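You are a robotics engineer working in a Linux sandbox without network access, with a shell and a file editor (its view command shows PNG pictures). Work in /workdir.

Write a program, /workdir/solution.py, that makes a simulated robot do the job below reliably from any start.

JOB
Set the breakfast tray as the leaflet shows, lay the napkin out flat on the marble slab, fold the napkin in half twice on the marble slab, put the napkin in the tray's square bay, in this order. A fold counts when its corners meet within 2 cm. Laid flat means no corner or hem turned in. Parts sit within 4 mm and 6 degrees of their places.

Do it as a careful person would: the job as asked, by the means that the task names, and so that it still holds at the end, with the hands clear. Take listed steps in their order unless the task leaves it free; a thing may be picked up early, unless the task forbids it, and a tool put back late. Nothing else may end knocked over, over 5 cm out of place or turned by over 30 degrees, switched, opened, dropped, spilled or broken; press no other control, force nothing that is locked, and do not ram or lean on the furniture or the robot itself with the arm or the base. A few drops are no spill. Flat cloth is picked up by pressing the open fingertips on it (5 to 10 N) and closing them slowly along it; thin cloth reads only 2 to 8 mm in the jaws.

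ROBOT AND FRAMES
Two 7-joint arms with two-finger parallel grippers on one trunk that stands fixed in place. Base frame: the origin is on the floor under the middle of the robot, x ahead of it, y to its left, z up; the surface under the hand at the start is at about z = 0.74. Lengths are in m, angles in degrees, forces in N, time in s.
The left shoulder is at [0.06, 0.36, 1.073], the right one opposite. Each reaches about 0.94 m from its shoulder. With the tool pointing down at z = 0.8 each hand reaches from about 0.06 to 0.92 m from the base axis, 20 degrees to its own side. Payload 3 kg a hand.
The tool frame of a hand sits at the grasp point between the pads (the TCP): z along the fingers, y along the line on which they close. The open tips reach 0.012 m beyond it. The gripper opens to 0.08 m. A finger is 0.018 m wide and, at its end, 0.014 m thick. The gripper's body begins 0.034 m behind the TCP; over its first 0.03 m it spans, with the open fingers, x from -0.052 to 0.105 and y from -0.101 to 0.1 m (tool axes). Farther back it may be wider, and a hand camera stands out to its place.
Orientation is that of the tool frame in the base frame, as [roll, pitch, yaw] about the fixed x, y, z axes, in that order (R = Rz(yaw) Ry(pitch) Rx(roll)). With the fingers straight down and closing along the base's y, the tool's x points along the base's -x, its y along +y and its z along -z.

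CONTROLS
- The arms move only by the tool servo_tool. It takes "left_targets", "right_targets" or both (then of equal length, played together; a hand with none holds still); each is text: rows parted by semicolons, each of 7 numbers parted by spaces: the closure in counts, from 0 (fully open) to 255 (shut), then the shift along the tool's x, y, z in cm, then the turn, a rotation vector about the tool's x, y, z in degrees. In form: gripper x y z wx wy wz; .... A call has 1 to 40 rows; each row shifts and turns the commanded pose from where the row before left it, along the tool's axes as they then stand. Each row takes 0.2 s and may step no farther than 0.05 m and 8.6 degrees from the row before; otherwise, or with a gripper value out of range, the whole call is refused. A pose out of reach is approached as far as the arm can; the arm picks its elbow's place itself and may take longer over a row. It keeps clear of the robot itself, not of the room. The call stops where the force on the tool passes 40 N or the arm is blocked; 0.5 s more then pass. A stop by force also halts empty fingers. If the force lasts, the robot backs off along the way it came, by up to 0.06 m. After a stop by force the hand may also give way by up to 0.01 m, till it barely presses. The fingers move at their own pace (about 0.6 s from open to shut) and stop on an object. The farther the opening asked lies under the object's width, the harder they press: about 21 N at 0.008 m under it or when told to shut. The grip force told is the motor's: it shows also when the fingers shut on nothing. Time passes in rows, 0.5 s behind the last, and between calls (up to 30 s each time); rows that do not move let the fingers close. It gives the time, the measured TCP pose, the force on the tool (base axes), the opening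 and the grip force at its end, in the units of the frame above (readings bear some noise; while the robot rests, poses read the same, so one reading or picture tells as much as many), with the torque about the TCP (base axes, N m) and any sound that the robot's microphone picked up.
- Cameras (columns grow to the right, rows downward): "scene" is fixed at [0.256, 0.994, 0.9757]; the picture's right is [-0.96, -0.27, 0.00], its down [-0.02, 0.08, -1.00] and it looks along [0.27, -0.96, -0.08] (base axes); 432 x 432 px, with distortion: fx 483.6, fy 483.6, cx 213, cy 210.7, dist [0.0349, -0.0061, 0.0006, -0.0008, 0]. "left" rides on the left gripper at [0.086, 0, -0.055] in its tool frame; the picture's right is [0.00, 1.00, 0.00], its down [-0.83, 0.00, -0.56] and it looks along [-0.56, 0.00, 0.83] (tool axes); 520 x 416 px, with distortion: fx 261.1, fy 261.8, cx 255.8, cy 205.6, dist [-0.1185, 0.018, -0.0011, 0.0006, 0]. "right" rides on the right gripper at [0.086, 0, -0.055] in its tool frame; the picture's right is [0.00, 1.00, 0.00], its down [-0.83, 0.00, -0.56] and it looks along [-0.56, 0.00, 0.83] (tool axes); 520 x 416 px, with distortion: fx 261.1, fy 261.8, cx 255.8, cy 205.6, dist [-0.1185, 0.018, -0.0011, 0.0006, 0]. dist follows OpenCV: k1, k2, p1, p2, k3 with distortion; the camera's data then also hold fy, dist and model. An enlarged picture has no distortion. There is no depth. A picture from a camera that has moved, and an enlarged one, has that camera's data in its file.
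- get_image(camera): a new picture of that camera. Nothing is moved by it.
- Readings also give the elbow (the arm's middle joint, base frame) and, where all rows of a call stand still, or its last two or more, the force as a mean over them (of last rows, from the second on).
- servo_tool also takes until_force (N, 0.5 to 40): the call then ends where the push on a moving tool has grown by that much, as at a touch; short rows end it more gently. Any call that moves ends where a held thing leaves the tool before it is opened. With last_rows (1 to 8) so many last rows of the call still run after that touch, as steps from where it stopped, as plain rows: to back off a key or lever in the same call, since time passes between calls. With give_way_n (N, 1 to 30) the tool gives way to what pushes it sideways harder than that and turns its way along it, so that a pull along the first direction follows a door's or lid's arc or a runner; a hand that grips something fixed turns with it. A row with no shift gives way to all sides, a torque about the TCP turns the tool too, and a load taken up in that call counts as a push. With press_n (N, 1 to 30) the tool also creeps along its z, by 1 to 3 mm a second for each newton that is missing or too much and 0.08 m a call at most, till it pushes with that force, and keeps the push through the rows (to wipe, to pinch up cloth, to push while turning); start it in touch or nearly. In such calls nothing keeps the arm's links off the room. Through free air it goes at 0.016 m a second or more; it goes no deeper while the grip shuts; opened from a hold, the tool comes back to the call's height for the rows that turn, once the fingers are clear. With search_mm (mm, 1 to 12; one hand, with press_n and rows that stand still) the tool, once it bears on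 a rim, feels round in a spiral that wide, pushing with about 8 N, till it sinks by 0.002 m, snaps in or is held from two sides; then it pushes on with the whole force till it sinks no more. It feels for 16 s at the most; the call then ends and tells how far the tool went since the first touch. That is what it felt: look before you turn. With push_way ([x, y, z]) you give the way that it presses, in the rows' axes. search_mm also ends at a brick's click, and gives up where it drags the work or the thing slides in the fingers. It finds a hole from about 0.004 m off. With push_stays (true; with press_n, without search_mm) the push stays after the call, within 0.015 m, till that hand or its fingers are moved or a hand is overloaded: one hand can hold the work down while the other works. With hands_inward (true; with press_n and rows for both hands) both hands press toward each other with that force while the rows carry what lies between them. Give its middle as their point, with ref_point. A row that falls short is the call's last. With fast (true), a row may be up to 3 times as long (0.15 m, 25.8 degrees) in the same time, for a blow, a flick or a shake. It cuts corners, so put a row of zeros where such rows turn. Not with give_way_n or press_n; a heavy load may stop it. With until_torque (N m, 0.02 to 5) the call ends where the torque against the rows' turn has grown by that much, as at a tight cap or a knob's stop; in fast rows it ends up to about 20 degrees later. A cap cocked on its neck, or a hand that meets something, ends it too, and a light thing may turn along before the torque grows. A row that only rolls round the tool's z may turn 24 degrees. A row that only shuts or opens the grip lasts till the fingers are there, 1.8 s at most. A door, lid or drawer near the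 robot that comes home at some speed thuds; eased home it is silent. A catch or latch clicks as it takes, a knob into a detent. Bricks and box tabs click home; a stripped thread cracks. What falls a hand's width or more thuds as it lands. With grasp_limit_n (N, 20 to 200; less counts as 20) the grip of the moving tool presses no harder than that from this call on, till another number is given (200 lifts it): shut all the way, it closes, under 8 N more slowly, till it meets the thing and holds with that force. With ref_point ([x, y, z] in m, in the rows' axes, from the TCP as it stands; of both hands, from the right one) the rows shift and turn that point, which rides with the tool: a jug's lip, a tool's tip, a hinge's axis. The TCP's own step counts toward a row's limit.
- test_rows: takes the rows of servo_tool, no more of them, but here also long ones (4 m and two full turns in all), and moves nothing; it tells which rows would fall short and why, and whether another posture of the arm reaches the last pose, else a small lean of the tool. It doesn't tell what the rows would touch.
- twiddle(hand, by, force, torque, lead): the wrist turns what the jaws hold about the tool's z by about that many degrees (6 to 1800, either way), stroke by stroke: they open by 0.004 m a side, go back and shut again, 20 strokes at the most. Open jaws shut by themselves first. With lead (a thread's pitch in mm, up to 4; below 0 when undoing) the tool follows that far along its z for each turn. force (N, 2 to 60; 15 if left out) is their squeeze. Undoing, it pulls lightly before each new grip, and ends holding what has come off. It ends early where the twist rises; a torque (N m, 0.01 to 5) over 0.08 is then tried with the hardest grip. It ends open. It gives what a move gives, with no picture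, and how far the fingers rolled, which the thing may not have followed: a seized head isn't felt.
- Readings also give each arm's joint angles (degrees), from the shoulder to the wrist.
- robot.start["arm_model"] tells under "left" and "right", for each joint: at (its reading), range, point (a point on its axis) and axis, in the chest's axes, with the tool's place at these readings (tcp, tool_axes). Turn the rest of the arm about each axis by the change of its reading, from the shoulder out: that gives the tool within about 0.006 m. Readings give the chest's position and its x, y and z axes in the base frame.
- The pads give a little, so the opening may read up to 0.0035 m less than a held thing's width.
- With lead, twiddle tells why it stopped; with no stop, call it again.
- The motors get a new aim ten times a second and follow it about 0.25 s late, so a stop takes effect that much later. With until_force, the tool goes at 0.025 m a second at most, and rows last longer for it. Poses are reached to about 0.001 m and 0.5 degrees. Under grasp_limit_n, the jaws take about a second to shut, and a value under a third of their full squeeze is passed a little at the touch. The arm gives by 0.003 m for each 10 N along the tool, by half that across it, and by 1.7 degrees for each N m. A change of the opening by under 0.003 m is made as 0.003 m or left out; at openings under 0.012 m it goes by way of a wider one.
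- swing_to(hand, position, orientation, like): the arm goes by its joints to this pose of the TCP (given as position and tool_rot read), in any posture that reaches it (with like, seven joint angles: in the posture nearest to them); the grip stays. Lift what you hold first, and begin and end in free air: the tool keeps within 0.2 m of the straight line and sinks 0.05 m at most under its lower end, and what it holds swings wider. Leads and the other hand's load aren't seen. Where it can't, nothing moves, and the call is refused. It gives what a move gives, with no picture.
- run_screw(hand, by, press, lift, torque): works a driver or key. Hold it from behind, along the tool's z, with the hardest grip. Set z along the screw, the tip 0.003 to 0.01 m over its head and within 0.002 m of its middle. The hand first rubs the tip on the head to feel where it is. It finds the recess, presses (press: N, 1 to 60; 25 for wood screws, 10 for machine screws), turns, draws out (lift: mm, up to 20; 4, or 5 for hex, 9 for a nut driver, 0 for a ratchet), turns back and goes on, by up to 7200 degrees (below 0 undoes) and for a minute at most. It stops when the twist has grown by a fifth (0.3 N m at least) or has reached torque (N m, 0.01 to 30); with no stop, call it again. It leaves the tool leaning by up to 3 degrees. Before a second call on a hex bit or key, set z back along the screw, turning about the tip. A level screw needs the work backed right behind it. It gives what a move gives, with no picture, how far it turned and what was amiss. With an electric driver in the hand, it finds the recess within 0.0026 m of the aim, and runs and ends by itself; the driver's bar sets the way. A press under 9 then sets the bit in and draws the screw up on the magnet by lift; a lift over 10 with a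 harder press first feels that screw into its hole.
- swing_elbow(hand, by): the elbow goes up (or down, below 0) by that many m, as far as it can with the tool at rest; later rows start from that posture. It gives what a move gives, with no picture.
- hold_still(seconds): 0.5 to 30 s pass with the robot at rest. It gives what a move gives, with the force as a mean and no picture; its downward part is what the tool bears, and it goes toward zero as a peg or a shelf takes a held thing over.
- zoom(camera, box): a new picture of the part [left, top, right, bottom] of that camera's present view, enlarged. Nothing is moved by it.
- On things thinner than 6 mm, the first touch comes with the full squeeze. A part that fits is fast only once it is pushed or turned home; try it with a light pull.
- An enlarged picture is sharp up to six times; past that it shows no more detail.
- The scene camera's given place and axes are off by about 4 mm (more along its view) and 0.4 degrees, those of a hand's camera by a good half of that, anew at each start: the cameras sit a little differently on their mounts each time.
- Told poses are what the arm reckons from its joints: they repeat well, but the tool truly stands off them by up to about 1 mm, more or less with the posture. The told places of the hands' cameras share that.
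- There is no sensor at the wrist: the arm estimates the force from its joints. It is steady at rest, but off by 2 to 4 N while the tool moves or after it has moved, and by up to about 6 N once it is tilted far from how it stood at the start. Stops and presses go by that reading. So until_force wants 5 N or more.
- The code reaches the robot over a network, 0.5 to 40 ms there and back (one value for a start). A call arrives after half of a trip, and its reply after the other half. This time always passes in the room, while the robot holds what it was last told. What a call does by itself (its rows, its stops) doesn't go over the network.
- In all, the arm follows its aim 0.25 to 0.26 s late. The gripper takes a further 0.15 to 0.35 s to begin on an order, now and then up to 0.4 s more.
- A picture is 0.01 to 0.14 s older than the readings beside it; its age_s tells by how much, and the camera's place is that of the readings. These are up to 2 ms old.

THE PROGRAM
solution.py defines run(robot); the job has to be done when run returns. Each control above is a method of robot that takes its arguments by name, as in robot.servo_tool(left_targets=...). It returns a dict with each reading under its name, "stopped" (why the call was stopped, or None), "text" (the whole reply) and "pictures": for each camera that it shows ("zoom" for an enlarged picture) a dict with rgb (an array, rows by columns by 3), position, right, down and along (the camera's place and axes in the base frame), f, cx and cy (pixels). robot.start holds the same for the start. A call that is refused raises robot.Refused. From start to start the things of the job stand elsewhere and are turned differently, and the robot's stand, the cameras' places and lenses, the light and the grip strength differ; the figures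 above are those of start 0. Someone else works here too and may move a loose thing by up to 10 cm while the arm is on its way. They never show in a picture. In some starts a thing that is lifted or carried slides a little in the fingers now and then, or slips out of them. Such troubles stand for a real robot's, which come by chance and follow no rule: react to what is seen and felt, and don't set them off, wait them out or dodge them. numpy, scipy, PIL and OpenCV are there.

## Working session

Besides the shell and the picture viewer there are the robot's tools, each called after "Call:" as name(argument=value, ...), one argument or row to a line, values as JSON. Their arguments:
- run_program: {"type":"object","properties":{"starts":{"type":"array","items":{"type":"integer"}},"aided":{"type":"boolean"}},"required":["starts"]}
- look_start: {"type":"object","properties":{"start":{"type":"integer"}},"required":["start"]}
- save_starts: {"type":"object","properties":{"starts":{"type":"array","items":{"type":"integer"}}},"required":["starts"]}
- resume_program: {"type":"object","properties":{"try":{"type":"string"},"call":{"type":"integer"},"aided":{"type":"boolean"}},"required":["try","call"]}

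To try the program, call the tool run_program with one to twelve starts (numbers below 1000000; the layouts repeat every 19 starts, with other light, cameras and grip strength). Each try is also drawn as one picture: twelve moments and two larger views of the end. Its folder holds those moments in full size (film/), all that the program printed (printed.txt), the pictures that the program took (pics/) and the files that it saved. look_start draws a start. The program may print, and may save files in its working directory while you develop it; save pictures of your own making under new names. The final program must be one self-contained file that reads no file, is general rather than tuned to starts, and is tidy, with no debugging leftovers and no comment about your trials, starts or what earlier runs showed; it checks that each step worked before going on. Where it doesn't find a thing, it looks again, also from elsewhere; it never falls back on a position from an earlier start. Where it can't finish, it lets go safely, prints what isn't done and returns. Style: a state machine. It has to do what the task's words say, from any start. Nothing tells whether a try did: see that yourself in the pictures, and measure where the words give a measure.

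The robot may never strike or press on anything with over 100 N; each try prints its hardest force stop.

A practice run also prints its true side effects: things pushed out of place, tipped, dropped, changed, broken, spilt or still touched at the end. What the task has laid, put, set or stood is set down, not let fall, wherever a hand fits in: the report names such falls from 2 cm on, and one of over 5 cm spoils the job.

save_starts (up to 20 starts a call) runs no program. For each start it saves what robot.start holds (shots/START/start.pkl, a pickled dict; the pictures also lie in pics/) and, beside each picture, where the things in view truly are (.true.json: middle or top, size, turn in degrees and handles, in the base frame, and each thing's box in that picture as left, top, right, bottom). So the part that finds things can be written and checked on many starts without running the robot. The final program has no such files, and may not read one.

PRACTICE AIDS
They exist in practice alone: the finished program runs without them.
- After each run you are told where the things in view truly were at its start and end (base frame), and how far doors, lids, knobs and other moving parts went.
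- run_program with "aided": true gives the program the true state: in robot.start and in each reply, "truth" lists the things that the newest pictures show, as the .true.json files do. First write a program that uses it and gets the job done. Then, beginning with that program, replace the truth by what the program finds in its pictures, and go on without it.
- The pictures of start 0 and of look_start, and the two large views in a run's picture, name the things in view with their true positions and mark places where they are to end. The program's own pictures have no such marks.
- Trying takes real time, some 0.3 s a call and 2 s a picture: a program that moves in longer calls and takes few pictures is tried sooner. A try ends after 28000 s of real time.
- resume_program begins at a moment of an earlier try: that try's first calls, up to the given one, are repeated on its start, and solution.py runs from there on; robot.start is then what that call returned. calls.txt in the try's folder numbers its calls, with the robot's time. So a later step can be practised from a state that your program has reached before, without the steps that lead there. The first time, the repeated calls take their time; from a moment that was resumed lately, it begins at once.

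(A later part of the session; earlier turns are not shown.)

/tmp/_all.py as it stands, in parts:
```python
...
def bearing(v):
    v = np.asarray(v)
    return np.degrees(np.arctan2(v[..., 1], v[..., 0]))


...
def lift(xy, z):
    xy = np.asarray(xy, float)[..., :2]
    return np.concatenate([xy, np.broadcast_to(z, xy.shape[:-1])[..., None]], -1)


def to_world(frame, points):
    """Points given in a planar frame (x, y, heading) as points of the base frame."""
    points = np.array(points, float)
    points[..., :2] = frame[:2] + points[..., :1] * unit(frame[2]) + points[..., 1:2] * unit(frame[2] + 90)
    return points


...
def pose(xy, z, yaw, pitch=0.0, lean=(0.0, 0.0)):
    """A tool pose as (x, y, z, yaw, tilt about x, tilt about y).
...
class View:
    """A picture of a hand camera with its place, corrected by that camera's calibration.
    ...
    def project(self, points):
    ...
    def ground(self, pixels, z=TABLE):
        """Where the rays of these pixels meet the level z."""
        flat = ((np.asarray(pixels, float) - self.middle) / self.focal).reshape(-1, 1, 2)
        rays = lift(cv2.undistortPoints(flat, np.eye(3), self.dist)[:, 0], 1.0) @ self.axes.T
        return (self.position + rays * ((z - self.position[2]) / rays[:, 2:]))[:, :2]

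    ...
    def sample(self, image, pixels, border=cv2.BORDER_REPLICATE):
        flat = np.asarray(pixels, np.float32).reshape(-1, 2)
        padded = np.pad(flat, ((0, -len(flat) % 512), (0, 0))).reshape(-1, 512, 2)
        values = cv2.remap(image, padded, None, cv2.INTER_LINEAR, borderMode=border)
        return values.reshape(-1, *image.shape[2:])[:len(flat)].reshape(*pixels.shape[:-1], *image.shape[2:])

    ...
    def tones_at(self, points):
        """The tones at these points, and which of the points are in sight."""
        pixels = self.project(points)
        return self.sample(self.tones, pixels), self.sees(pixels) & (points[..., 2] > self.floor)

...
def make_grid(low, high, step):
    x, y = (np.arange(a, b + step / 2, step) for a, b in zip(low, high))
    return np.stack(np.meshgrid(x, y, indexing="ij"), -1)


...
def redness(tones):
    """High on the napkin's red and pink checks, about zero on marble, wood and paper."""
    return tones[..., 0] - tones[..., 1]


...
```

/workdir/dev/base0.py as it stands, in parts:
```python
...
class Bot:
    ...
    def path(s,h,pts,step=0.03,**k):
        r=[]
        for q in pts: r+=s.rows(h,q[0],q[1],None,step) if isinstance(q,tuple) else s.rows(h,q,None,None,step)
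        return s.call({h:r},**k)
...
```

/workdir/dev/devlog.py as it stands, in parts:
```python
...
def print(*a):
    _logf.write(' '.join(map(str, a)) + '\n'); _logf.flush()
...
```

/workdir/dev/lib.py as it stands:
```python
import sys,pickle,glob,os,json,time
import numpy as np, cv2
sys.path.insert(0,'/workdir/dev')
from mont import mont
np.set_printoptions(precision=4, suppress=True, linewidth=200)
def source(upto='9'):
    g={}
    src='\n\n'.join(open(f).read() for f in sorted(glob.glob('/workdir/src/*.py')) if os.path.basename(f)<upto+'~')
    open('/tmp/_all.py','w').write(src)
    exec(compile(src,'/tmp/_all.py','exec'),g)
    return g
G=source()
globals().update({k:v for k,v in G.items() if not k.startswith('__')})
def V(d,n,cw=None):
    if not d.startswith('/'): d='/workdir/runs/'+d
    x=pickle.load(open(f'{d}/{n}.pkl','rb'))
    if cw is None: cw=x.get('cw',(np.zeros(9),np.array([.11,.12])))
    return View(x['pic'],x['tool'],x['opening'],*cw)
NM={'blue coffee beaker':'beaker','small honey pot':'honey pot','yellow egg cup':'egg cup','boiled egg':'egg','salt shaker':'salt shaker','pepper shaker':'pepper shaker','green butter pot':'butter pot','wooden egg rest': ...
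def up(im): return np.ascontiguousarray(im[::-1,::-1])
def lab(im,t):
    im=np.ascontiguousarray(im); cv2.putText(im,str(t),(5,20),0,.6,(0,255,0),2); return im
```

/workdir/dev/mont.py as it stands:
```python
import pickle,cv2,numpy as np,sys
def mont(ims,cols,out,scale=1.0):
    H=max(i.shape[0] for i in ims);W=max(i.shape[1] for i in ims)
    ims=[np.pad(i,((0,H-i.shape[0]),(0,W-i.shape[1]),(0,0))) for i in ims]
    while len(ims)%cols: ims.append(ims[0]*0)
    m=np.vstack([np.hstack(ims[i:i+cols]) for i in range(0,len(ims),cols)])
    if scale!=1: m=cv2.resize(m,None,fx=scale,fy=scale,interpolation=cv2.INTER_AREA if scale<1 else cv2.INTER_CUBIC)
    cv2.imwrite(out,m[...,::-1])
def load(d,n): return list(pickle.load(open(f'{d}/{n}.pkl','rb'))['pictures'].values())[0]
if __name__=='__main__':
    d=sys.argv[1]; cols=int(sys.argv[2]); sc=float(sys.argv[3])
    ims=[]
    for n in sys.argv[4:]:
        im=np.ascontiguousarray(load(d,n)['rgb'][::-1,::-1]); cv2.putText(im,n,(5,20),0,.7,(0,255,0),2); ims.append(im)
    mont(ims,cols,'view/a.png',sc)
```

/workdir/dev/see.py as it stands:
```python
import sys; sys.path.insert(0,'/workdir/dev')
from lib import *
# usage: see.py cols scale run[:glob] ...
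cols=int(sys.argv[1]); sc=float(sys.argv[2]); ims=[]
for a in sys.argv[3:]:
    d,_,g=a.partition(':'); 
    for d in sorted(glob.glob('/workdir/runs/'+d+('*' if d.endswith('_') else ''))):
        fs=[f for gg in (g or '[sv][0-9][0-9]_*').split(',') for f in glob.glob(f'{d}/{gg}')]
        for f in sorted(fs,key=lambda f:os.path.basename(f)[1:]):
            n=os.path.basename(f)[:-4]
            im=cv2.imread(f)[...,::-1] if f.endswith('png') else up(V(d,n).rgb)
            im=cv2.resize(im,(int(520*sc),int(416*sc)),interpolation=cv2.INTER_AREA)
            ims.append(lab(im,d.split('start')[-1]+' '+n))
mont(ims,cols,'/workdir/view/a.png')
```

View /workdir/view/a.png

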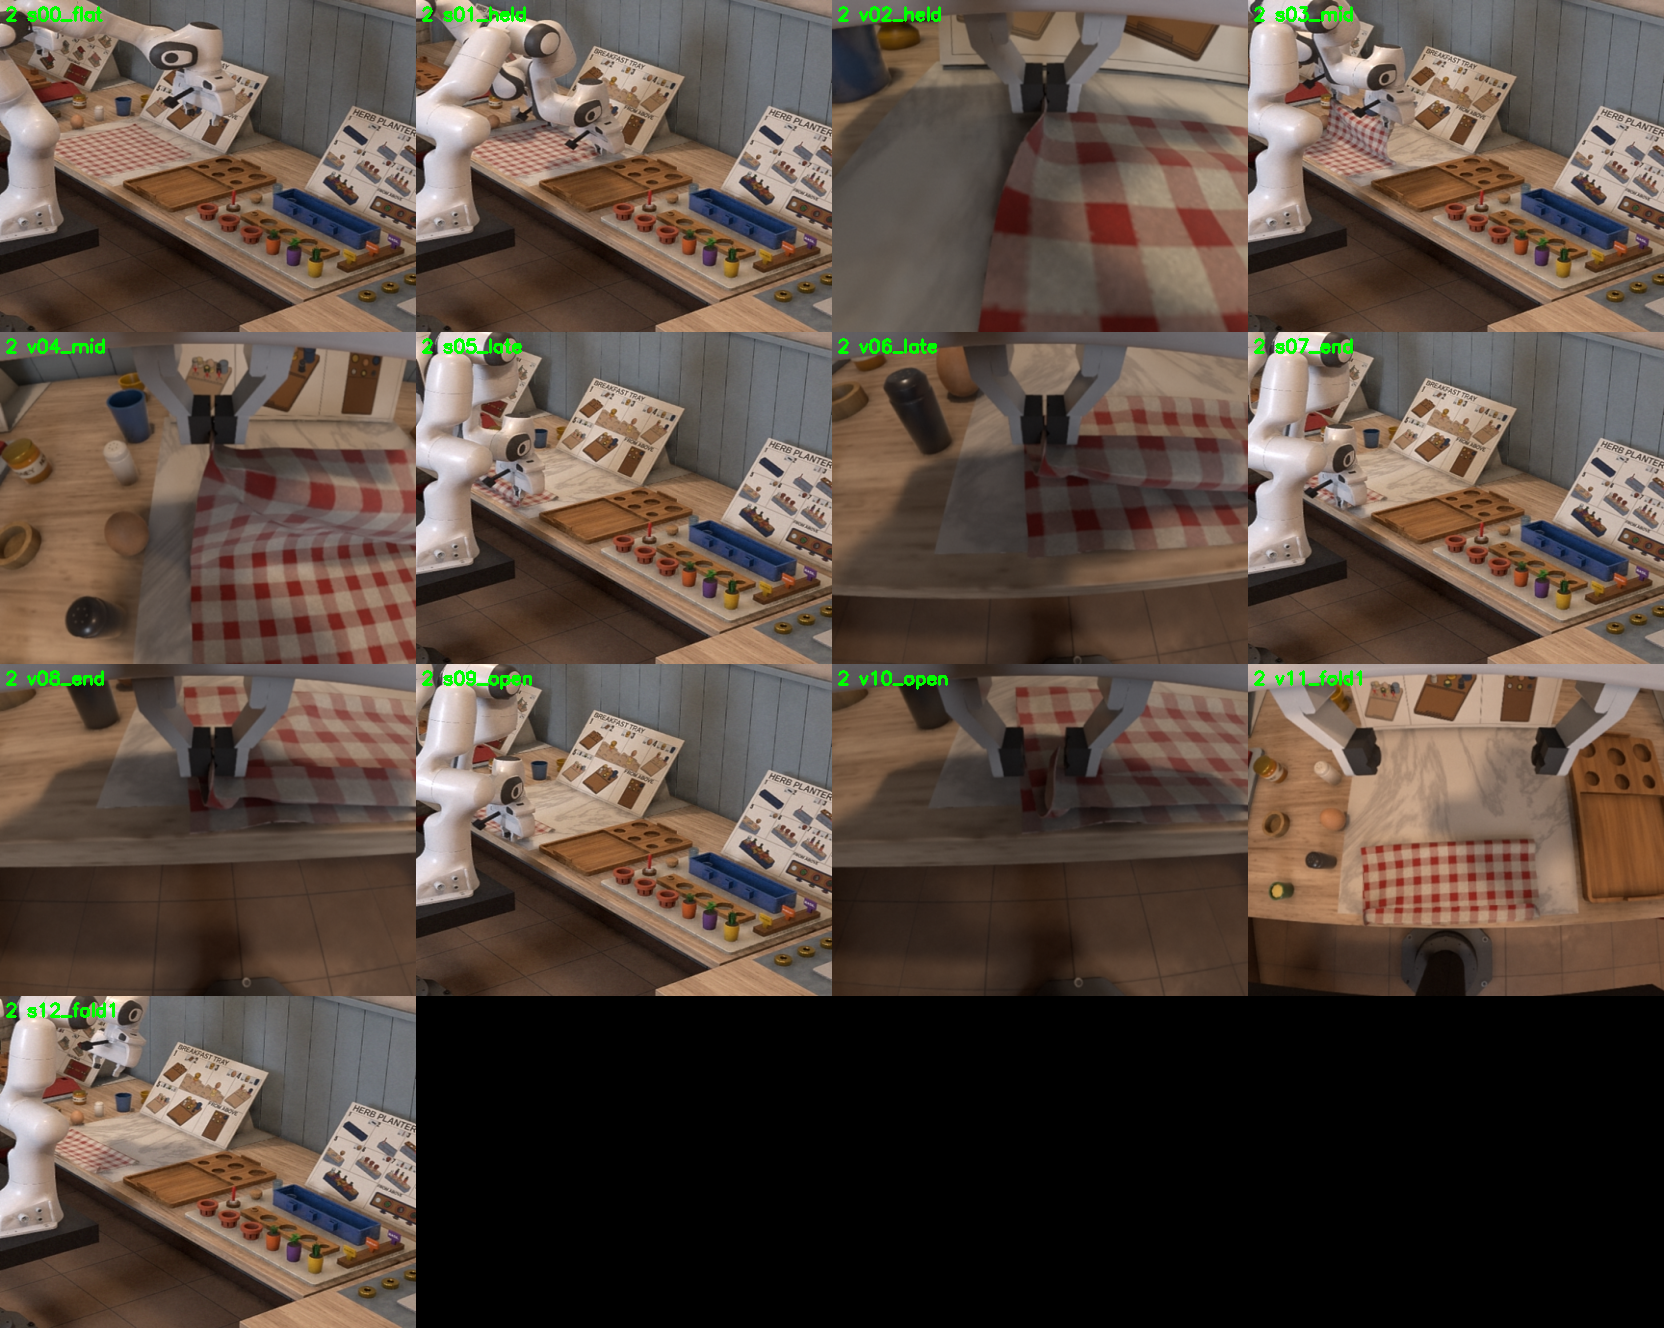

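```bash
cd /workdir && python3 dev/see.py 4 0.7 017_start1 && cat runs/017_start1/log.txt | cut -c1-260; python3 -c "import mujoco" ; cat dev/devlog.py
```

```text
S [ 0.595 -0.06 ] leaflet [ 0.747 -0.059  0.   ]
NAP flat [[0.711, 0.095, 0.758], [0.402, 0.128, 0.741], [0.374, -0.195, 0.741], [0.699, -0.217, 0.744]] 0.99 0.758
PINCH left [   0.4096    0.1187    0.     -140.4932   -2.3146   -1.9085] z 0.7542 0.0014 None
PINCH right [  0.3831  -0.1872   0.     130.5808   1.9516  -2.2785] z 0.7537 0.0 None
NAP held [[0.711, 0.099, 0.756], [0.41, 0.119, 0.746], [0.378, -0.19, 0.741], [0.698, -0.215, 0.744]] 0.99 0.756
  both [   0.3194    0.1269    0.7901 -140.2948   -2.4358   -1.7626] [  0.2929  -0.1798   0.7904 130.5976   1.898   -2.0609] [ 2.93 -0.84  0.28] [ 1.2  -2.28 -0.07] 0.0014 0.0 
NAP drag [[0.619, 0.17, 0.752], [0.32, 0.127, 0.777], [0.349, -0.174, 0.714], [0.657, -0.144, 0.744]] 0.96 0.785
  both [  0.4675   0.1467   0.9093 -94.8001  -0.0913   0.108 ] [ 0.4732 -0.1592  0.9108 85.2     0.0335  0.3986] [ 1.5  -0.41  0.33] [ 0.83 -0.97  0.24] 0.0014 0.0 
NAP mid [[0.622, 0.171, 0.749], [0.467, 0.147, 0.896], [0.347, -0.045, 0.699], [0.623, -0.148, 0.744]] 0.69 0.904
  both [  0.5864   0.1607   0.7991 -58.7995  -0.153   -0.3265] [ 0.6173 -0.1427  0.7954 49.2    -0.2271  0.196 ] [-0.71 -1.57 12.16] [ 1.29 -2.36  0.93] 0.0014 0.0 
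NAP late [[0.625, 0.17, 0.749], [0.587, 0.16, 0.786], [0.341, -0.005, 0.724], [0.619, -0.147, 0.744]] 0.63 0.794
  both [  0.5914   0.16     0.7994 -57.7     -0.1603   0.2536] [ 0.6218 -0.1409  0.7913 48.3    -0.224   0.1996] [ 1.7 -1.   2.5] [-0.1 -1.3 -0.3] 0.0014 0.0 stopped in row 2 (left hand): the force on the tool passed its limit at 40 N (th
NAP end [[0.626, 0.169, 0.749], [0.592, 0.159, 0.786], [0.342, -0.002, 0.725], [0.618, -0.147, 0.744]] 0.62 0.795
  both [  0.5909   0.1604   0.7984 -57.7     -0.1603   0.2536] [ 0.6223 -0.1411  0.7921 48.2    -0.2236  0.2   ] [ 2.35 -0.39  2.89] [-0.26 -0.37 -0.65] 0.0198 0.0202 
NAP open [[0.627, 0.169, 0.749], [0.58, 0.154, 0.782], [0.344, -0.004, 0.722], [0.618, -0.147, 0.744]] 0.64 0.788
  both [  0.6173   0.183    0.8786 -57.7     -0.1603   0.2536] [ 0.6452 -0.1677  0.8721 48.3    -0.224   0.1996] [ 2.1  0.  -0.8] [ 0.2 -1.3  0.4] 0.0194 0.0202 
NAP fold1 [[0.629, 0.169, 0.749], [0.596, 0.164, 0.765], [0.345, 0.003, 0.726], [0.617, -0.147, 0.744]] 0.62 0.77

# ---- dev only
import pickle as _pk, time as _time
_logf = open('log.txt', 'a')
np.set_printoptions(precision=4, suppress=True, linewidth=200)
def print(*a):
    _logf.write(' '.join(map(str, a)) + '\n'); _logf.flush()
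_N = [0]
def keep(name, view):
    _pk.dump(dict(pic=dict(rgb=view.rgb, f=view.focal[0], fy=view.focal[1], cx=view.middle[0], cy=view.middle[1], dist=view.dist, position=view.told_position,
        right=view.told_axes[:, 0], down=view.told_axes[:, 1], along=view.told_axes[:, 2]), tool=view.tool, opening=view.opening, cw=(view.correction, view.white)), open(name + '.pkl', 'wb'))
    return view
import itertools as _it
COUNT = _it.count(100)
_run = run
def run(robot):
    import traceback
    try:
        _run(robot)
    except Exception:
        print('CRASH', traceback.format_exc())
```

View /workdir/view/a.png

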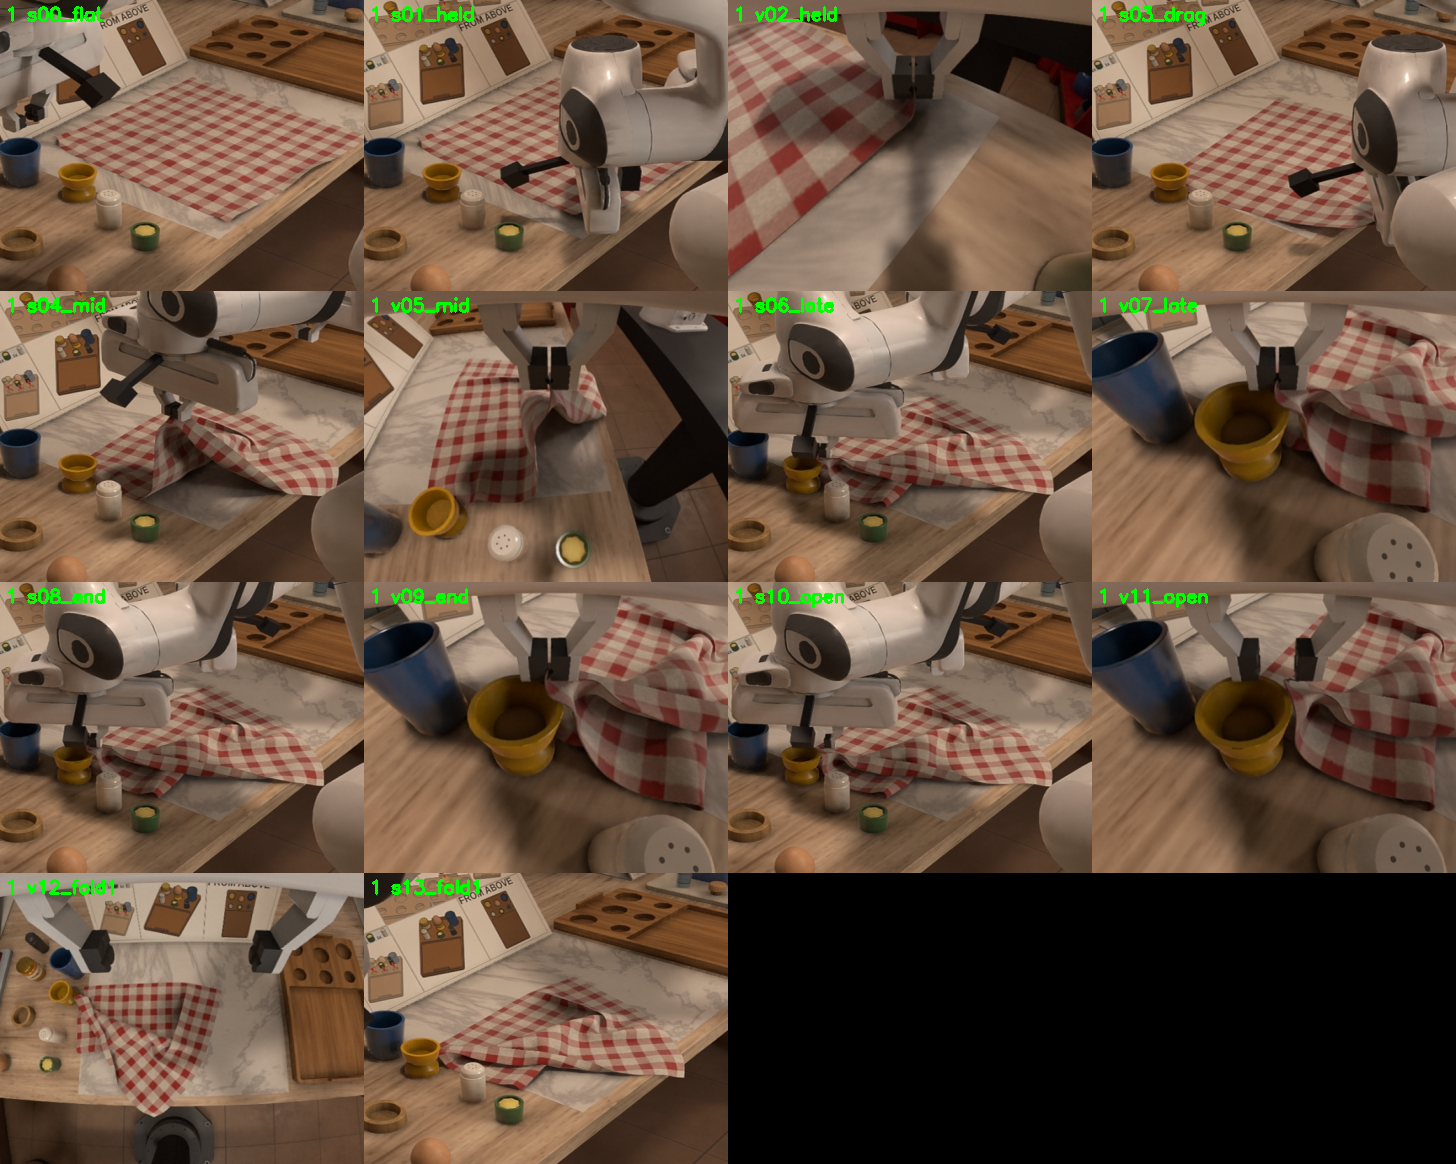

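```bash
cd /workdir && ls runs | tail -22; for d in runs/015_* runs/016_*; do echo $d $(grep -E "^slab" $d/log.txt | cut -c1-150) $(grep END $d/log.txt| cut -c1-30) $(tail -1 $d/calls.txt | cut -c1-60); done; sed -n '/^def run/,$p' runs/009_start1/solution.py | head -70
```

```text
011_start0
011_start10
011_start3
011_start9
012_start0
012_start1
012_start2
012_start4
012_start5
012_start6
013_start0
014_start0
015_start0
015_start12
015_start13
015_start4
015_start5
015_start6
016_start0
016_start14
017_start1
018_start2
runs/015_start0 slab [ 0.4944 -0.0577 0.3005] 0.2542453887833689 [ 0.4902 -0.4049 0.3606] 0.5408359338689229 [ 0.6447 -0.0514 -3.6328] 0.4566828237856857 END 397.2 [] 306 397.2 s get_image
runs/015_start12 slab [ 0.6412 -0.0604 0.3005] 0.38737020053647886 [ 0.6334 -0.4024 0. ] 0.5014623471704084 [ 0.8163 -0.0551 -4.5944] 0.49208191794950884 END 726.0 ['egg cup', 'egg', ' 575 726.0 s servo_tool
runs/015_start13 slab [ 0.5451 -0.0577 0. ] 0.31074829388656533 [ 0.538 -0.404 0.3005] 0.5128397059601926 [ 0.7167 -0.0489 0. ] 0.45670943687612775 END 768.1 ['egg cup', 'egg', ' 623 768.1 s get_image
runs/015_start4 slab [0.5468 0.0888 0.3005] 0.3673906589693249 [ 0.5413 -0.2584 0.3005] 0.6016014993752712 [ 0.6927 0.0952 -1.4449] 0.5665732166640856 END 867.1 ['egg cup', 'egg', ' 688 867.1 s servo_tool
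runs/015_start5 slab [ 0.6447 -0.062 0. ] 0.4090551401100724 [ 0.6367 -0.4055 0. ] 0.5365360478877456 [ 0.8147 -0.0407 -0.0096] 0.512334125116129 END 344.6 ['egg cup', 'egg', ' 249 344.6 s servo_tool
runs/015_start6 slab [ 0.6393 -0.0107 0.3005] 0.3500288948796982 [ 0.634 -0.3578 0.6011] 0.5086399260263481 [ 0.8322 0.049 -0.0697] 0.4874960694292315 END 466.3 ['egg cup', 'egg', ' 336 466.3 s servo_tool
runs/016_start0 slab [ 0.4944 -0.0577 0.3005] 0.2542453887833689 [ 0.4902 -0.4049 0.3606] 0.5408359338689229 [ 0.644 -0.0523 -3.2601] 0.4535437293505625 END 387.3 [] 264 387.3 s get_image
runs/016_start14 slab [ 0.5451 -0.0648 0. ] 0.36908600591297386 [ 0.5363 -0.408 0. ] 0.5314208646099031 [0.7175 0.0196 5.0152] 0.5139342097637637 END 676.1 ['egg cup', 'egg', ' 463 676.1 s servo_tool
def run(robot):
    b=Bot(robot)
    T={t['name']:t for t in robot.start['truth']}
    tr=T['breakfast tray']['centre']; S=np.array([tr[0]+0.007,tr[1]+0.346])
    b.go('left',[0.45,0.40,1.05],down())
    pic=b.top('right','a0',S)['pictures']['zoom']
    c=b.nap['own_corners'][3]; a=bisector(pic,c)
    b.go('right',[c[0],c[1],0.9],down(0))
    ok,yaw=scoop(b,'right',c,a)
    b.go('right',[S[0]-0.05,S[1]+0.14,1.19],down(0),step=0.04)
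    b.path('right',[[S[0]-0.05,S[1]+0.04,1.02],[S[0]-0.05,S[1]-0.16,0.82],[S[0]-0.05,S[1]-0.20,0.79]])
    b.go('left',[S[0]-0.02,S[1]+0.06,1.0],down(0,25),0)
    pic=b.zo('left','a1',[S[0]-0.05,S[1],0.74],180)['pictures']['zoom']
    ex=[(exposure(pic,b.nap['own_corners'][i]),i) for i in (0,2)]; print(ex)
    (f,a),i=min(ex); c=b.nap['own_corners'][i]
    b.go('left',[c[0],c[1],0.92],down(0))
    ok,yaw=scoop(b,'left',c,a,w=0.034,a0=0.008)
    b.go2([S[0]-0.1,S[1]+0.11,1.10],[S[0]-0.1,S[1]-0.11,1.10],down(-45),down(45),n=14)
    b.go2([S[0]-0.1,S[1]+0.16,1.10],[S[0]-0.1,S[1]-0.16,1.10],n=10,until_force=5)
    b.shot('left','a2')
    hw=(b.p['left'][1]-b.p['right'][1])/2-0.004; print('HW',hw)
    def two(x,z,n): b.go2([x,S[1]+hw,z],[x,S[1]-hw,z],n=n)
    two(S[0]-0.24,1.08,5); two(S[0]-0.24,0.99,4); two(S[0]-0.05,0.80,10); two(S[0]+0.10,0.758,8)
    release2(b,[.7,.7],[.7,-.7])
    b.go2([0.5,0.35,1.0],[0.5,-0.35,1.0],down(),down(),n=9)
    b.top('right','a3',S)
```

```bash
cd /workdir && cat src/20_calib.py src/25_outlines.py; sed -n 1,30p src/30_parts.py; grep -n "SEAT\|ORDER" src/*.py | head
```

```text
# ---------------------------------------------------------------- camera calibration

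def redness(tones):
    """High on the napkin's red and pink checks, about zero on marble, wood and paper."""
    return tones[..., 0] - tones[..., 1]


def marble_tint(views, grid):
    """The colour cast of a camera, from its views of the slab."""
    tones = np.concatenate([t[seen] for t, seen in (view.tones_at(lift(grid, TABLE)) for view in views)])
    return views[0].white + np.median(tones[redness(tones) < np.median(redness(tones)) + 0.01, :2], 0)


def vein_matches(views, grid):
    """Pairs of pixels, in two views each, that show the same piece of the marble's veins."""
    half, slack = 20, 9
    plans = []
    for view in views:
        tones, seen = view.tones_at(lift(grid, TABLE))
        grey = tones[..., 2]
        tint = ndimage.gaussian_filter(norm(tones[..., :2] - np.median(tones[seen, :2], 0)), 3)
        usable = ndimage.binary_erosion(seen & (tint < 0.06), iterations=4)
        plans.append((ndimage.gaussian_filter(grey, 1.0) - ndimage.gaussian_filter(grey, 4), usable))
    matches = []
    for a, b in ((a, b) for a in range(len(views)) for b in range(a)):
        both = ndimage.minimum_filter(plans[a][1] & plans[b][1], 2 * half + 9, mode="constant")
        both[:half + slack] = both[-half - slack:] = both[:, :half + slack] = both[:, -half - slack:] = False
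        spots = np.argwhere(both[::16, ::16]) * 16
        found = []
        for i, j in spots:
            r = half + slack
            score = cv2.matchTemplate(plans[b][0][i - r:i + r + 1, j - r:j + r + 1],
                                      plans[a][0][i - half:i + half + 1, j - half:j + half + 1], cv2.TM_CCOEFF_NORMED)
            u, v = np.unravel_index(score.argmax(), score.shape)
            if score[u, v] < 0.65 or not (0 < u < 2 * slack and 0 < v < 2 * slack):
                continue
            near = score[u - 1:u + 2, v - 1:v + 2]
            slope = np.array([near[2, 1] - near[0, 1], near[1, 2] - near[1, 0]]) / 2
            twist = (near[2, 2] + near[0, 0] - near[0, 2] - near[2, 0]) / 4
            bend = -np.array([[near[2, 1] - 2 * near[1, 1] + near[0, 1], twist],
                              [twist, near[1, 2] - 2 * near[1, 1] + near[1, 0]]])
            if np.linalg.eigvalsh(bend)[0] > 0.015:
                shift = np.array([u, v]) - slack + np.linalg.solve(bend, slope)
                found.append((grid[i, j], grid[i, j] + shift * (grid[1, 0, 0] - grid[0, 0, 0])))
        if found:
            here, there = np.array(found).transpose(1, 0, 2)
            matches.append((views[a], views[a].project(lift(here, TABLE)),
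                            views[b], views[b].project(lift(there, TABLE))))
    return matches


def calibrate(views, grid):
    """The shift and turn of a camera on its mount that make its views of the slab agree, or None."""
    spread = np.array([0.003] * 3 + [np.radians(0.3)] * 3)
    to_tool = np.mean([v.tool[:3] + axes(v.tool) @ CAMERA_AT - v.told_position for v in views], 0)
    mount = np.zeros(6)

    def gaps(x):
        for view in views:
            view.correct(np.append(x * spread, to_tool))
        apart = [a.ground(here) - b.ground(there) for a, here, b, there in matches]
        return np.concatenate([np.concatenate(apart).ravel() / 0.0004, x * 2])

    for _ in range(2):
        matches = vein_matches(views, grid)
        if len(matches) < 3 or sum(len(m[1]) for m in matches) < 40:
            return None
        mount = optimize.least_squares(gaps, mount, loss="soft_l1").x
    return np.append(mount * spread, to_tool) if np.median(np.abs(gaps(mount))) < 1.5 else None
# ---------------------------------------------------------------- finding the slab, the tray and the leaflet

SLAB = np.array([0.41, 0.45])
TRAY = np.array([0.356, 0.222])
DECK, TRAY_FLOOR = 0.7575, 0.747
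BAY, BAY_SIDE = np.array([-0.067, 0.0]), 0.206
WELLS = {"egg cup": (0.1228, 0.0, 0.0225), "honey pot": (0.1388, 0.072, 0.0235), "beaker": (0.1388, -0.072, 0.0245),
         "salt shaker": (0.0668, 0.07, 0.0165), "butter pot": (0.0628, 0.0, 0.0185),
         "pepper shaker": (0.0668, -0.07, 0.0165)}
LEAFLET_WIDTH, LEAFLET_DEPTH, LEAFLET_FACE = 0.42, 0.193, 0.3
LEAFLET_RISE = np.array([0.4695, 0.0, 0.883])
BROWNER, PALER, DARKER = (1.5, 3.0, 0.0), (-4.0, -4.0, 0.0), (0.0, 0.0, -3.5)


def line_edges(corners, change, gap, closed=False):
    """Rows of point, outward normal and inward change of tone, along corners that run anticlockwise."""
    corners = np.array(corners, float)
    rows = []
    for a, b in zip(corners, np.roll(corners, -1, 0) if closed else corners[1:]):
        n = max(2, int(norm(b - a) / gap))
        for share in (np.arange(n) + 0.5) / n:
            rows.append([*(a + share * (b - a)), 0, *unit(bearing(b - a) - 90), 0, *change])
    return np.reshape(rows, (-1, 3, 3))


def rectangle(middle, size):
    return np.add(middle, np.multiply([(-1, -1), (1, -1), (1, 1), (-1, 1)], size) / 2)


def on_level(edges, z):
    return edges + [[0, 0, z], [0, 0, 0], [0, 0, 0]]


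def slab_edges():
    far_right, far_left = rectangle((0, 0), SLAB)[1:3] * [0.6, 1]
    near_right, near_left = rectangle((0, 0), SLAB)[[0, 3]]
    return on_level(line_edges([far_left, near_left, near_right, far_right], PALER, 0.015), TABLE)


def tray_edges(gap, filled=()):
    edges = [line_edges(rectangle((0, 0), TRAY - [0.008, 0]), BROWNER, 3 * gap, closed=True),
             line_edges(rectangle(BAY, BAY_SIDE), DARKER, 2 * gap, closed=True)]
    edges[0] = edges[0][np.abs(edges[0][:, 0, 0]) < 0.16]
    for name, (x, y, r) in WELLS.items():
        if name not in filled:
            ring = unit(np.linspace(0, 360, int(2 * np.pi * r / gap), endpoint=False))
            edges.append(np.stack([lift([x, y] + r * ring, 0), lift(ring, 0), lift(0 * ring, DARKER[2])], 1))
    return on_level(np.concatenate(edges), DECK)


def leaflet_edges():
    """The card's sides and the two brown trays that are printed on it, from the middle of its foot."""
    half = LEAFLET_WIDTH / 2
    edges = np.concatenate([
        line_edges([(0.01, -half), (0.2, -half)], np.negative(DARKER), 0.012),
        line_edges([(0.2, half), (0.01, half)], np.negative(DARKER), 0.012),
        line_edges(rectangle((0.0685, -0.125), (0.104, 0.064)), BROWNER, 0.012, closed=True),
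        line_edges([(0.125, 0.0375), (0.0375, 0.0905), (0.016, 0.0095), (0.1065, -0.039)], BROWNER, 0.012)])
    edges[:, :2] = edges[:, :2, :1] * LEAFLET_RISE + edges[:, :2] * [0, 1, 0]
    return on_level(edges, TABLE)


def outline_score(views, edges, frames, reach):
    """How well the edges, at each of these planar frames, agree with the views, and whether enough of them show."""
    ahead, left = (lift(unit(frames[:, 2] + turn), 0) for turn in (0, 90))
    turned = edges[None, :, :2] @ np.stack([ahead, left, np.broadcast_to(UP, ahead.shape)], 1)[:, None]
    points, normals = turned[:, :, 0] + lift(frames, 0)[:, None], turned[:, :, 1]
    total = count = 0
    for view in views:
        (inner, seen), (outer, seen_too) = (view.tones_at(points + s * reach * normals) for s in (-1, 1))
        total += np.sum(np.tanh(np.sum((inner - outer) * edges[:, 2], -1)) * (seen & seen_too), 1)
        count += np.sum(seen & seen_too, 1)
    enough = min(0.4 * len(edges), 60)
    return total / np.maximum(count, enough), np.minimum(count / enough, 1)


def frames_around(frame, spans, steps):
    ranges = [np.arange(-round(span / step), round(span / step) + 1) * step for span, step in zip(spans, steps)]
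    return frame + np.stack(np.meshgrid(*ranges), -1).reshape(-1, 3)


def fit_outline(views, edges, frame, shift, turn, finest=0.001):
    """The planar frame, within that shift and turn of the given one, that suits the views best, and its score."""
    step = min(0.008, shift / 3)
    frames = frames_around(frame, (shift, shift, turn), (step, step, 400 * step))
    while True:
        reach = max(0.8 * step, 0.0007)
        scores = np.concatenate([outline_score(views, edges, frames[i:i + 2000], reach)[0]
                                 for i in range(0, len(frames), 2000)])
        frame = frames[scores.argmax()]
        if step <= finest:
            return frame, outline_score(views, edges, frame[None], 0.0015)[0][0]
        step /= 2.2
        steps = np.array([step, step, 400 * step])
        frames = frames_around(frame, 3 * steps, steps)
# ---------------------------------------------------------------- finding the round parts

class Shape:
    """A round part: its profile (radius, height), rims and ring of holes in mm, and its colour against the marble."""

    def __init__(self, profile, rims, tint, tint_spread, holes=0.0):
        self.profile, self.rims = np.array(profile) / 1000, np.reshape(rims, (-1, 2)) / 1000
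        self.radius, self.height = self.profile.max(0)
        self.holes = holes / 1000
        self.tint, self.tint_spread = np.array(tint), np.array(tint_spread)
        self.skin = np.concatenate([lift(r * unit(np.arange(0, 360, 5)), z) for r, z in self.profile])
        self.outlines = np.array([self._outline(slant) for slant in range(0, 181, 2)])

    def radius_at(self, height):
        return np.interp(height, self.profile[:, 1], self.profile[:, 0])

    def body(self, foot, axis):
        """The points of the part's skin as it stands at that foot, along that axis."""
        across = np.cross(axis, [0.6, 0.8, 0.3])
        across /= norm(across)
        return foot + self.skin[::3] @ np.array([across, np.cross(axis, across), axis])

    def _outline(self, slant):
        """Points and outward normals of the edges that show from this far off the part's axis."""
        s, c = np.sin(np.radians(slant)), np.cos(np.radians(slant))
        plane = np.array([[0, 1, 0], [-c, 0, s]])
        offsets = self.skin - [0, 0, self.height / 2]
        flat = offsets @ plane.T / (0.13 - offsets @ [s, 0, c])[:, None]
        first = cv2.convexHull(flat.astype(np.float32), returnPoints=False)[:, 0]
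        second = np.roll(first, -1)
src/10_base.py:189:    def sample(self, image, pixels, border=cv2.BORDER_REPLICATE):
src/10_base.py:196:        return self.sample(self.free, pixels, cv2.BORDER_CONSTANT) > 0
src/50_tray.py:3:ORDER = ("egg cup", "egg", "honey pot", "beaker", "butter pot", "salt shaker", "pepper shaker")
src/50_tray.py:64:            if all(name in room.parts for name in ORDER):
src/90_job.py:50:        name = next((n for n in ORDER if n not in setter.seated), None)
src/90_job.py:55:                if len(setter.seated) == len(ORDER):
```

```bash
cd /workdir && ls runs/009_start1 runs/009_start1/pics | head -50; cat dev/lib.py; grep -n "def rectify" -A32 dev/base0.py | head -70
```

```text
runs/009_start1:
a0.pkl
a1.pkl
a2.pkl
a3.pkl
calls.txt
film
film.png
log.txt
pics
printed.txt
solution.py

runs/009_start1/pics:
000_left.json
000_left.png
000_right.json
000_right.png
000_scene.json
000_scene.png
003_zoom.json
003_zoom.png
017_zoom.json
017_zoom.png
028_left.json
028_left.png
041_zoom.json
041_zoom.png
import sys,pickle,glob,os,json,time
import numpy as np, cv2
sys.path.insert(0,'/workdir/dev')
from mont import mont
np.set_printoptions(precision=4, suppress=True, linewidth=200)
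def source(upto='9'):
    g={}
    src='\n\n'.join(open(f).read() for f in sorted(glob.glob('/workdir/src/*.py')) if os.path.basename(f)<upto+'~')
    open('/tmp/_all.py','w').write(src)
    exec(compile(src,'/tmp/_all.py','exec'),g)
    return g
G=source()
globals().update({k:v for k,v in G.items() if not k.startswith('__')})
def V(d,n,cw=None):
    if not d.startswith('/'): d='/workdir/runs/'+d
    x=pickle.load(open(f'{d}/{n}.pkl','rb'))
    if cw is None: cw=x.get('cw',(np.zeros(9),np.array([.11,.12])))
    return View(x['pic'],x['tool'],x['opening'],*cw)
NM={'blue coffee beaker':'beaker','small honey pot':'honey pot','yellow egg cup':'egg cup','boiled egg':'egg','salt shaker':'salt shaker','pepper shaker':'pepper shaker','green butter pot':'butter pot','wooden egg rest':'egg rest'}
def up(im): return np.ascontiguousarray(im[::-1,::-1])
def lab(im,t):
    im=np.ascontiguousarray(im); cv2.putText(im,str(t),(5,20),0,.6,(0,255,0),2); return im
78:def rectify(pic,c,half,res=0.0005,z=0.742):
79-    n=int(2*half/res); g=(np.arange(n)-n/2+.5)*res
80-    X,Y=np.meshgrid(c[0]-g,c[1]-g,indexing='ij')
81-    d=np.stack([X,Y,X*0+z],-1)-pic['position']; w=d@pic['along']; x=d@pic['right']/w; y=d@pic['down']/w
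82-    r2=x*x+y*y; k=pic.get('dist',[0,0]); s=1+k[0]*r2+k[1]*r2*r2
83-    return cv2.remap(pic['rgb'],(pic['cx']+pic['f']*x*s).astype('f'),(pic['cy']+pic.get('fy',pic['f'])*y*s).astype('f'),cv2.INTER_LINEAR),X,Y
84-def redness(im):
85-    l=np.log(cv2.GaussianBlur(im.astype('f'),(0,0),1.2)+6)
86-    return l[...,0]-2*l[...,1]+l[...,2]
87-def bisector(pic,c):
88-    im,X,Y=rectify(pic,c,0.06); r=redness(im); r=np.clip(r-np.percentile(r,20),0,.6)
89-    gx=-cv2.Sobel(r,cv2.CV_32F,0,1,ksize=7); gy=-cv2.Sobel(r,cv2.CV_32F,1,0,ksize=7)
90-    m=np.hypot(X-c[0],Y-c[1])<0.055; z=(gx+1j*gy)[m]
91-    a=np.angle((z**4/(abs(z)**2+1e-9)).sum())/4
92-    k=m&(r>.15); t=np.arctan2((Y[k]-c[1]).mean(),(X[k]-c[0]).mean())
93-    A=a+np.pi/4+np.arange(4)*np.pi/2
94-    return A[np.argmax(np.cos(A-t))]
95-def e(a): return np.array([np.cos(a),np.sin(a)])
96-def wrap(a): return (a+180)%360-180
97-def scoop_pose(c,a,a0=0.012,roll=3,near=0):
98-    q=np.array(c[:2])+a0*e(a); yaw=near+(np.degrees(a)-near)%180-90
99-    ax=np.array([*e(a+np.pi/2),0])
100-    return q,Rot.from_rotvec(-np.radians(roll)*ax).as_matrix()@down(yaw),yaw
101-def scoop(b,h,c,a,w=0.04,a0=0.012,roll=3,near=0,lift=0.775,tilt=None):
102-    q,R,yaw=scoop_pose(c,a,a0,roll,near)
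103-    if tilt is not None: R=Rot.from_rotvec(tilt,degrees=True).as_matrix()@R
104-    b.go(h,[*q,0.83],R,cnt(w)); b.go(h,[*q,0.762]); b.go(h,[*q,0.745],step=0.004,until_force=5)
105-    b.g[h]=255
106-    b.call({h:['%d 0 0 0 0 0 0'%g for g in [cnt(w),cnt(w),cnt(.014),255]]},press_n=7)
107-    b.go(h,[*(q+0.005*e(a)),lift],step=0.02)
108-    print('SCOOP',h,b.last[h+'_grip_width'],b.last[h+'_gripper_force'])
109-    return b.last[h+'_grip_width']>0.001,yaw
110-def exposure(pic,c):
```

```bash
cd /workdir && cat > dev/t_flat0.py <<'E'
import sys; sys.path.insert(0,'/workdir/dev')
from lib import *
ims=[]
for d in ['009_start1','009_start2','009_start0','009_start3']:
    f=f'/workdir/runs/{d}/pics/041_zoom'
    if not os.path.exists(f+'.png'): print('no',d, os.path.exists(f'/workdir/runs/{d}')); continue
    pic=json.load(open(f+'.json')); pic['rgb']=cv2.imread(f+'.png')[...,::-1]
    v=View(pic,pose((0,0),3,0),.08,np.zeros(9),np.array([.11,.12]))
    c=v.ground([v.middle*0+v.size/2])[0]
    g=make_grid(c-.25,c+.25,.00075)[::-1,::-1]
    ims.append(v.sample(v.rgb,v.project(lift(g,.742))))
mont(ims,2,'/workdir/view/a.png')
E
python3 dev/t_flat0.py
```

```text
no 009_start0 False
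no 009_start3 False
```

View /workdir/view/a.png

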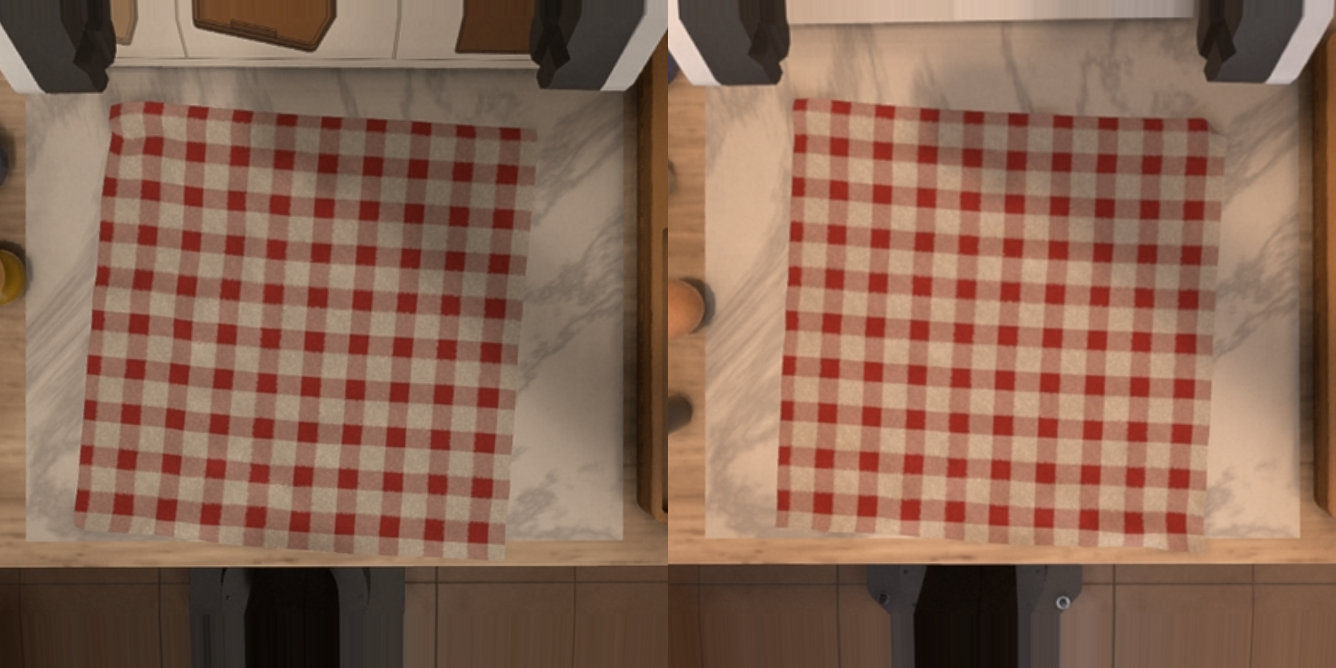

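```bash
cd /workdir && cat > dev/t_flat1.py <<'E'
import sys; sys.path.insert(0,'/workdir/dev')
from lib import *
from scipy import optimize
for d,C in [('009_start1',[[0.711, 0.095], [0.402, 0.128], [0.374, -0.195], [0.699, -0.217]]),('009_start2',[[0.669, 0.093], [0.349, 0.112], [0.331, -0.212], [0.643, -0.216]])]:
    f=f'/workdir/runs/{d}/pics/041_zoom'
    pic=json.load(open(f+'.json')); pic['rgb']=cv2.imread(f+'.png')[...,::-1]
    v=View(pic,pose((0,0),3,0),.08,np.zeros(9),np.array([.11,.12]))
    C=np.array(C); c=C.mean(0); a0=bearing(C[0]-C[1]+C[3]-C[2])
    g=make_grid((-.19,-.19),(.19,.19),.0005)
    best=max(np.arange(-3,3,.1)+a0,key=lambda a:(lambda r:r.mean(0).var()+r.mean(1).var())(redness(v.tones_at(lift(to_world(np.array([*c,a]),g[100:-100:4,100:-100:4]),.742))[0])))
    t=v.tones_at(lift(to_world(np.array([*c,best]),g),.742))[0]; r=redness(t)
    for nm,prof,xs in (('x',r[:,300:460].mean(1),g[:,0,0]),('y',r[300:460].mean(0),g[0,:,1])):
        lo,hi=np.percentile(prof[100:-100],[15,85]); m=(lo+hi)/2
        cr=[xs[i]+.0005*(m-prof[i])/(prof[i+1]-prof[i]) for i in range(len(xs)-1) if (prof[i]-m)*(prof[i+1]-m)<0]
        print(d,nm,round(lo,2),round(hi,2),np.round(np.array(cr)*1000,1))
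        print('   ',np.round(prof[40:100:2],2)); print('   ',np.round(prof[-100:-40:2],2))
    rr=r[100:-100,100:-100].ravel(); tt=t[100:-100,100:-100].reshape(-1,3)
    for lo,hi in ((0,25),(45,70),(88,100)):
        k=(rr>=np.percentile(rr,lo))&(rr<=np.percentile(rr,hi)); print(np.median(tt[k],0),np.median(rr[k]))
    print('marble',np.median(t[300:460,5:30].reshape(-1,3),0))
E
python3 dev/t_flat1.py
```

```text
009_start1 x 0.08 0.53 [-151.7 -136.7 -117.3 -103.4  -84.1  -69.7  -50.   -35.9  -16.2   -1.9   17.2   31.3   50.8   64.7   84.4   98.4  118.2  131.8  151.4  159.2]
    [-0.01 -0.01 -0.    0.01  0.03  0.06  0.08  0.09  0.09  0.09  0.09  0.09  0.09  0.09  0.09  0.09  0.11  0.16  0.26  0.39  0.49  0.53  0.53  0.53  0.53  0.53  0.52  0.52  0.52  0.52]
    [0.07 0.07 0.07 0.07 0.07 0.07 0.07 0.08 0.1  0.14 0.21 0.31 0.41 0.48 0.51 0.52 0.51 0.47 0.38 0.26 0.15 0.07 0.03 0.01 0.   0.   0.   0.   0.   0.  ]
009_start1 y 0.06 0.47 [-141.1 -126.2 -107.3  -93.5  -74.4  -60.5  -41.1  -27.2   -7.7    6.3   25.5   39.3   58.3   72.    91.5  105.   124.3  138.4  157.6  166.3]
    [0.   0.   0.01 0.01 0.01 0.01 0.01 0.01 0.01 0.01 0.01 0.01 0.01 0.01 0.01 0.02 0.03 0.05 0.06 0.06 0.06 0.06 0.06 0.06 0.07 0.07 0.08 0.11 0.18 0.27]
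    [0.11 0.08 0.07 0.07 0.06 0.06 0.07 0.07 0.07 0.07 0.07 0.07 0.07 0.07 0.08 0.11 0.17 0.25 0.34 0.42 0.46 0.47 0.47 0.46 0.43 0.35 0.24 0.14 0.07 0.03]
[0.0281 0.0365 4.986 ] -0.008784704
[0.1967 0.0343 4.7675] 0.16208735
[0.9484 0.0791 4.092 ] 0.8692634
marble [0.0231 0.0152 4.7764]
009_start2 x 0.08 0.47 [-147.1 -132.5 -113.2  -99.4  -79.7  -65.6  -45.9  -31.9  -12.4    1.8   20.9   34.7   54.1   67.5   86.9  100.5  119.6  133.3  152.3  161.1]
    [0.02 0.02 0.01 0.01 0.01 0.01 0.01 0.02 0.03 0.04 0.05 0.06 0.07 0.07 0.07 0.07 0.08 0.08 0.08 0.08 0.09 0.12 0.19 0.29 0.39 0.44 0.46 0.47 0.47 0.47]
    [0.1  0.1  0.1  0.1  0.1  0.1  0.1  0.1  0.11 0.12 0.16 0.21 0.29 0.38 0.45 0.49 0.5  0.5  0.48 0.44 0.35 0.23 0.14 0.09 0.06 0.04 0.04 0.04 0.04 0.04]
009_start2 y 0.09 0.51 [-150.2 -135.4 -116.5 -102.6  -83.1  -69.3  -49.5  -35.6  -15.9   -1.9   17.4   31.1   50.6   64.1   83.7   97.3  116.4  129.9  149.   157.4]
    [0.04 0.04 0.04 0.04 0.04 0.05 0.06 0.07 0.08 0.1  0.1  0.1  0.1  0.1  0.1  0.1  0.11 0.12 0.15 0.22 0.32 0.42 0.49 0.52 0.53 0.53 0.53 0.53 0.53 0.53]
    [0.09 0.09 0.09 0.09 0.09 0.1  0.12 0.18 0.25 0.35 0.43 0.49 0.51 0.52 0.51 0.48 0.4  0.28 0.17 0.09 0.05 0.03 0.02 0.02 0.02 0.02 0.02 0.02 0.02 0.02]
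[0.0868 0.0726 5.1231] 0.015909918
[0.2537 0.0711 4.9055] 0.1823452
[0.9893 0.1174 4.2391] 0.87204236
marble [0.0591 0.0159 4.9463]
```

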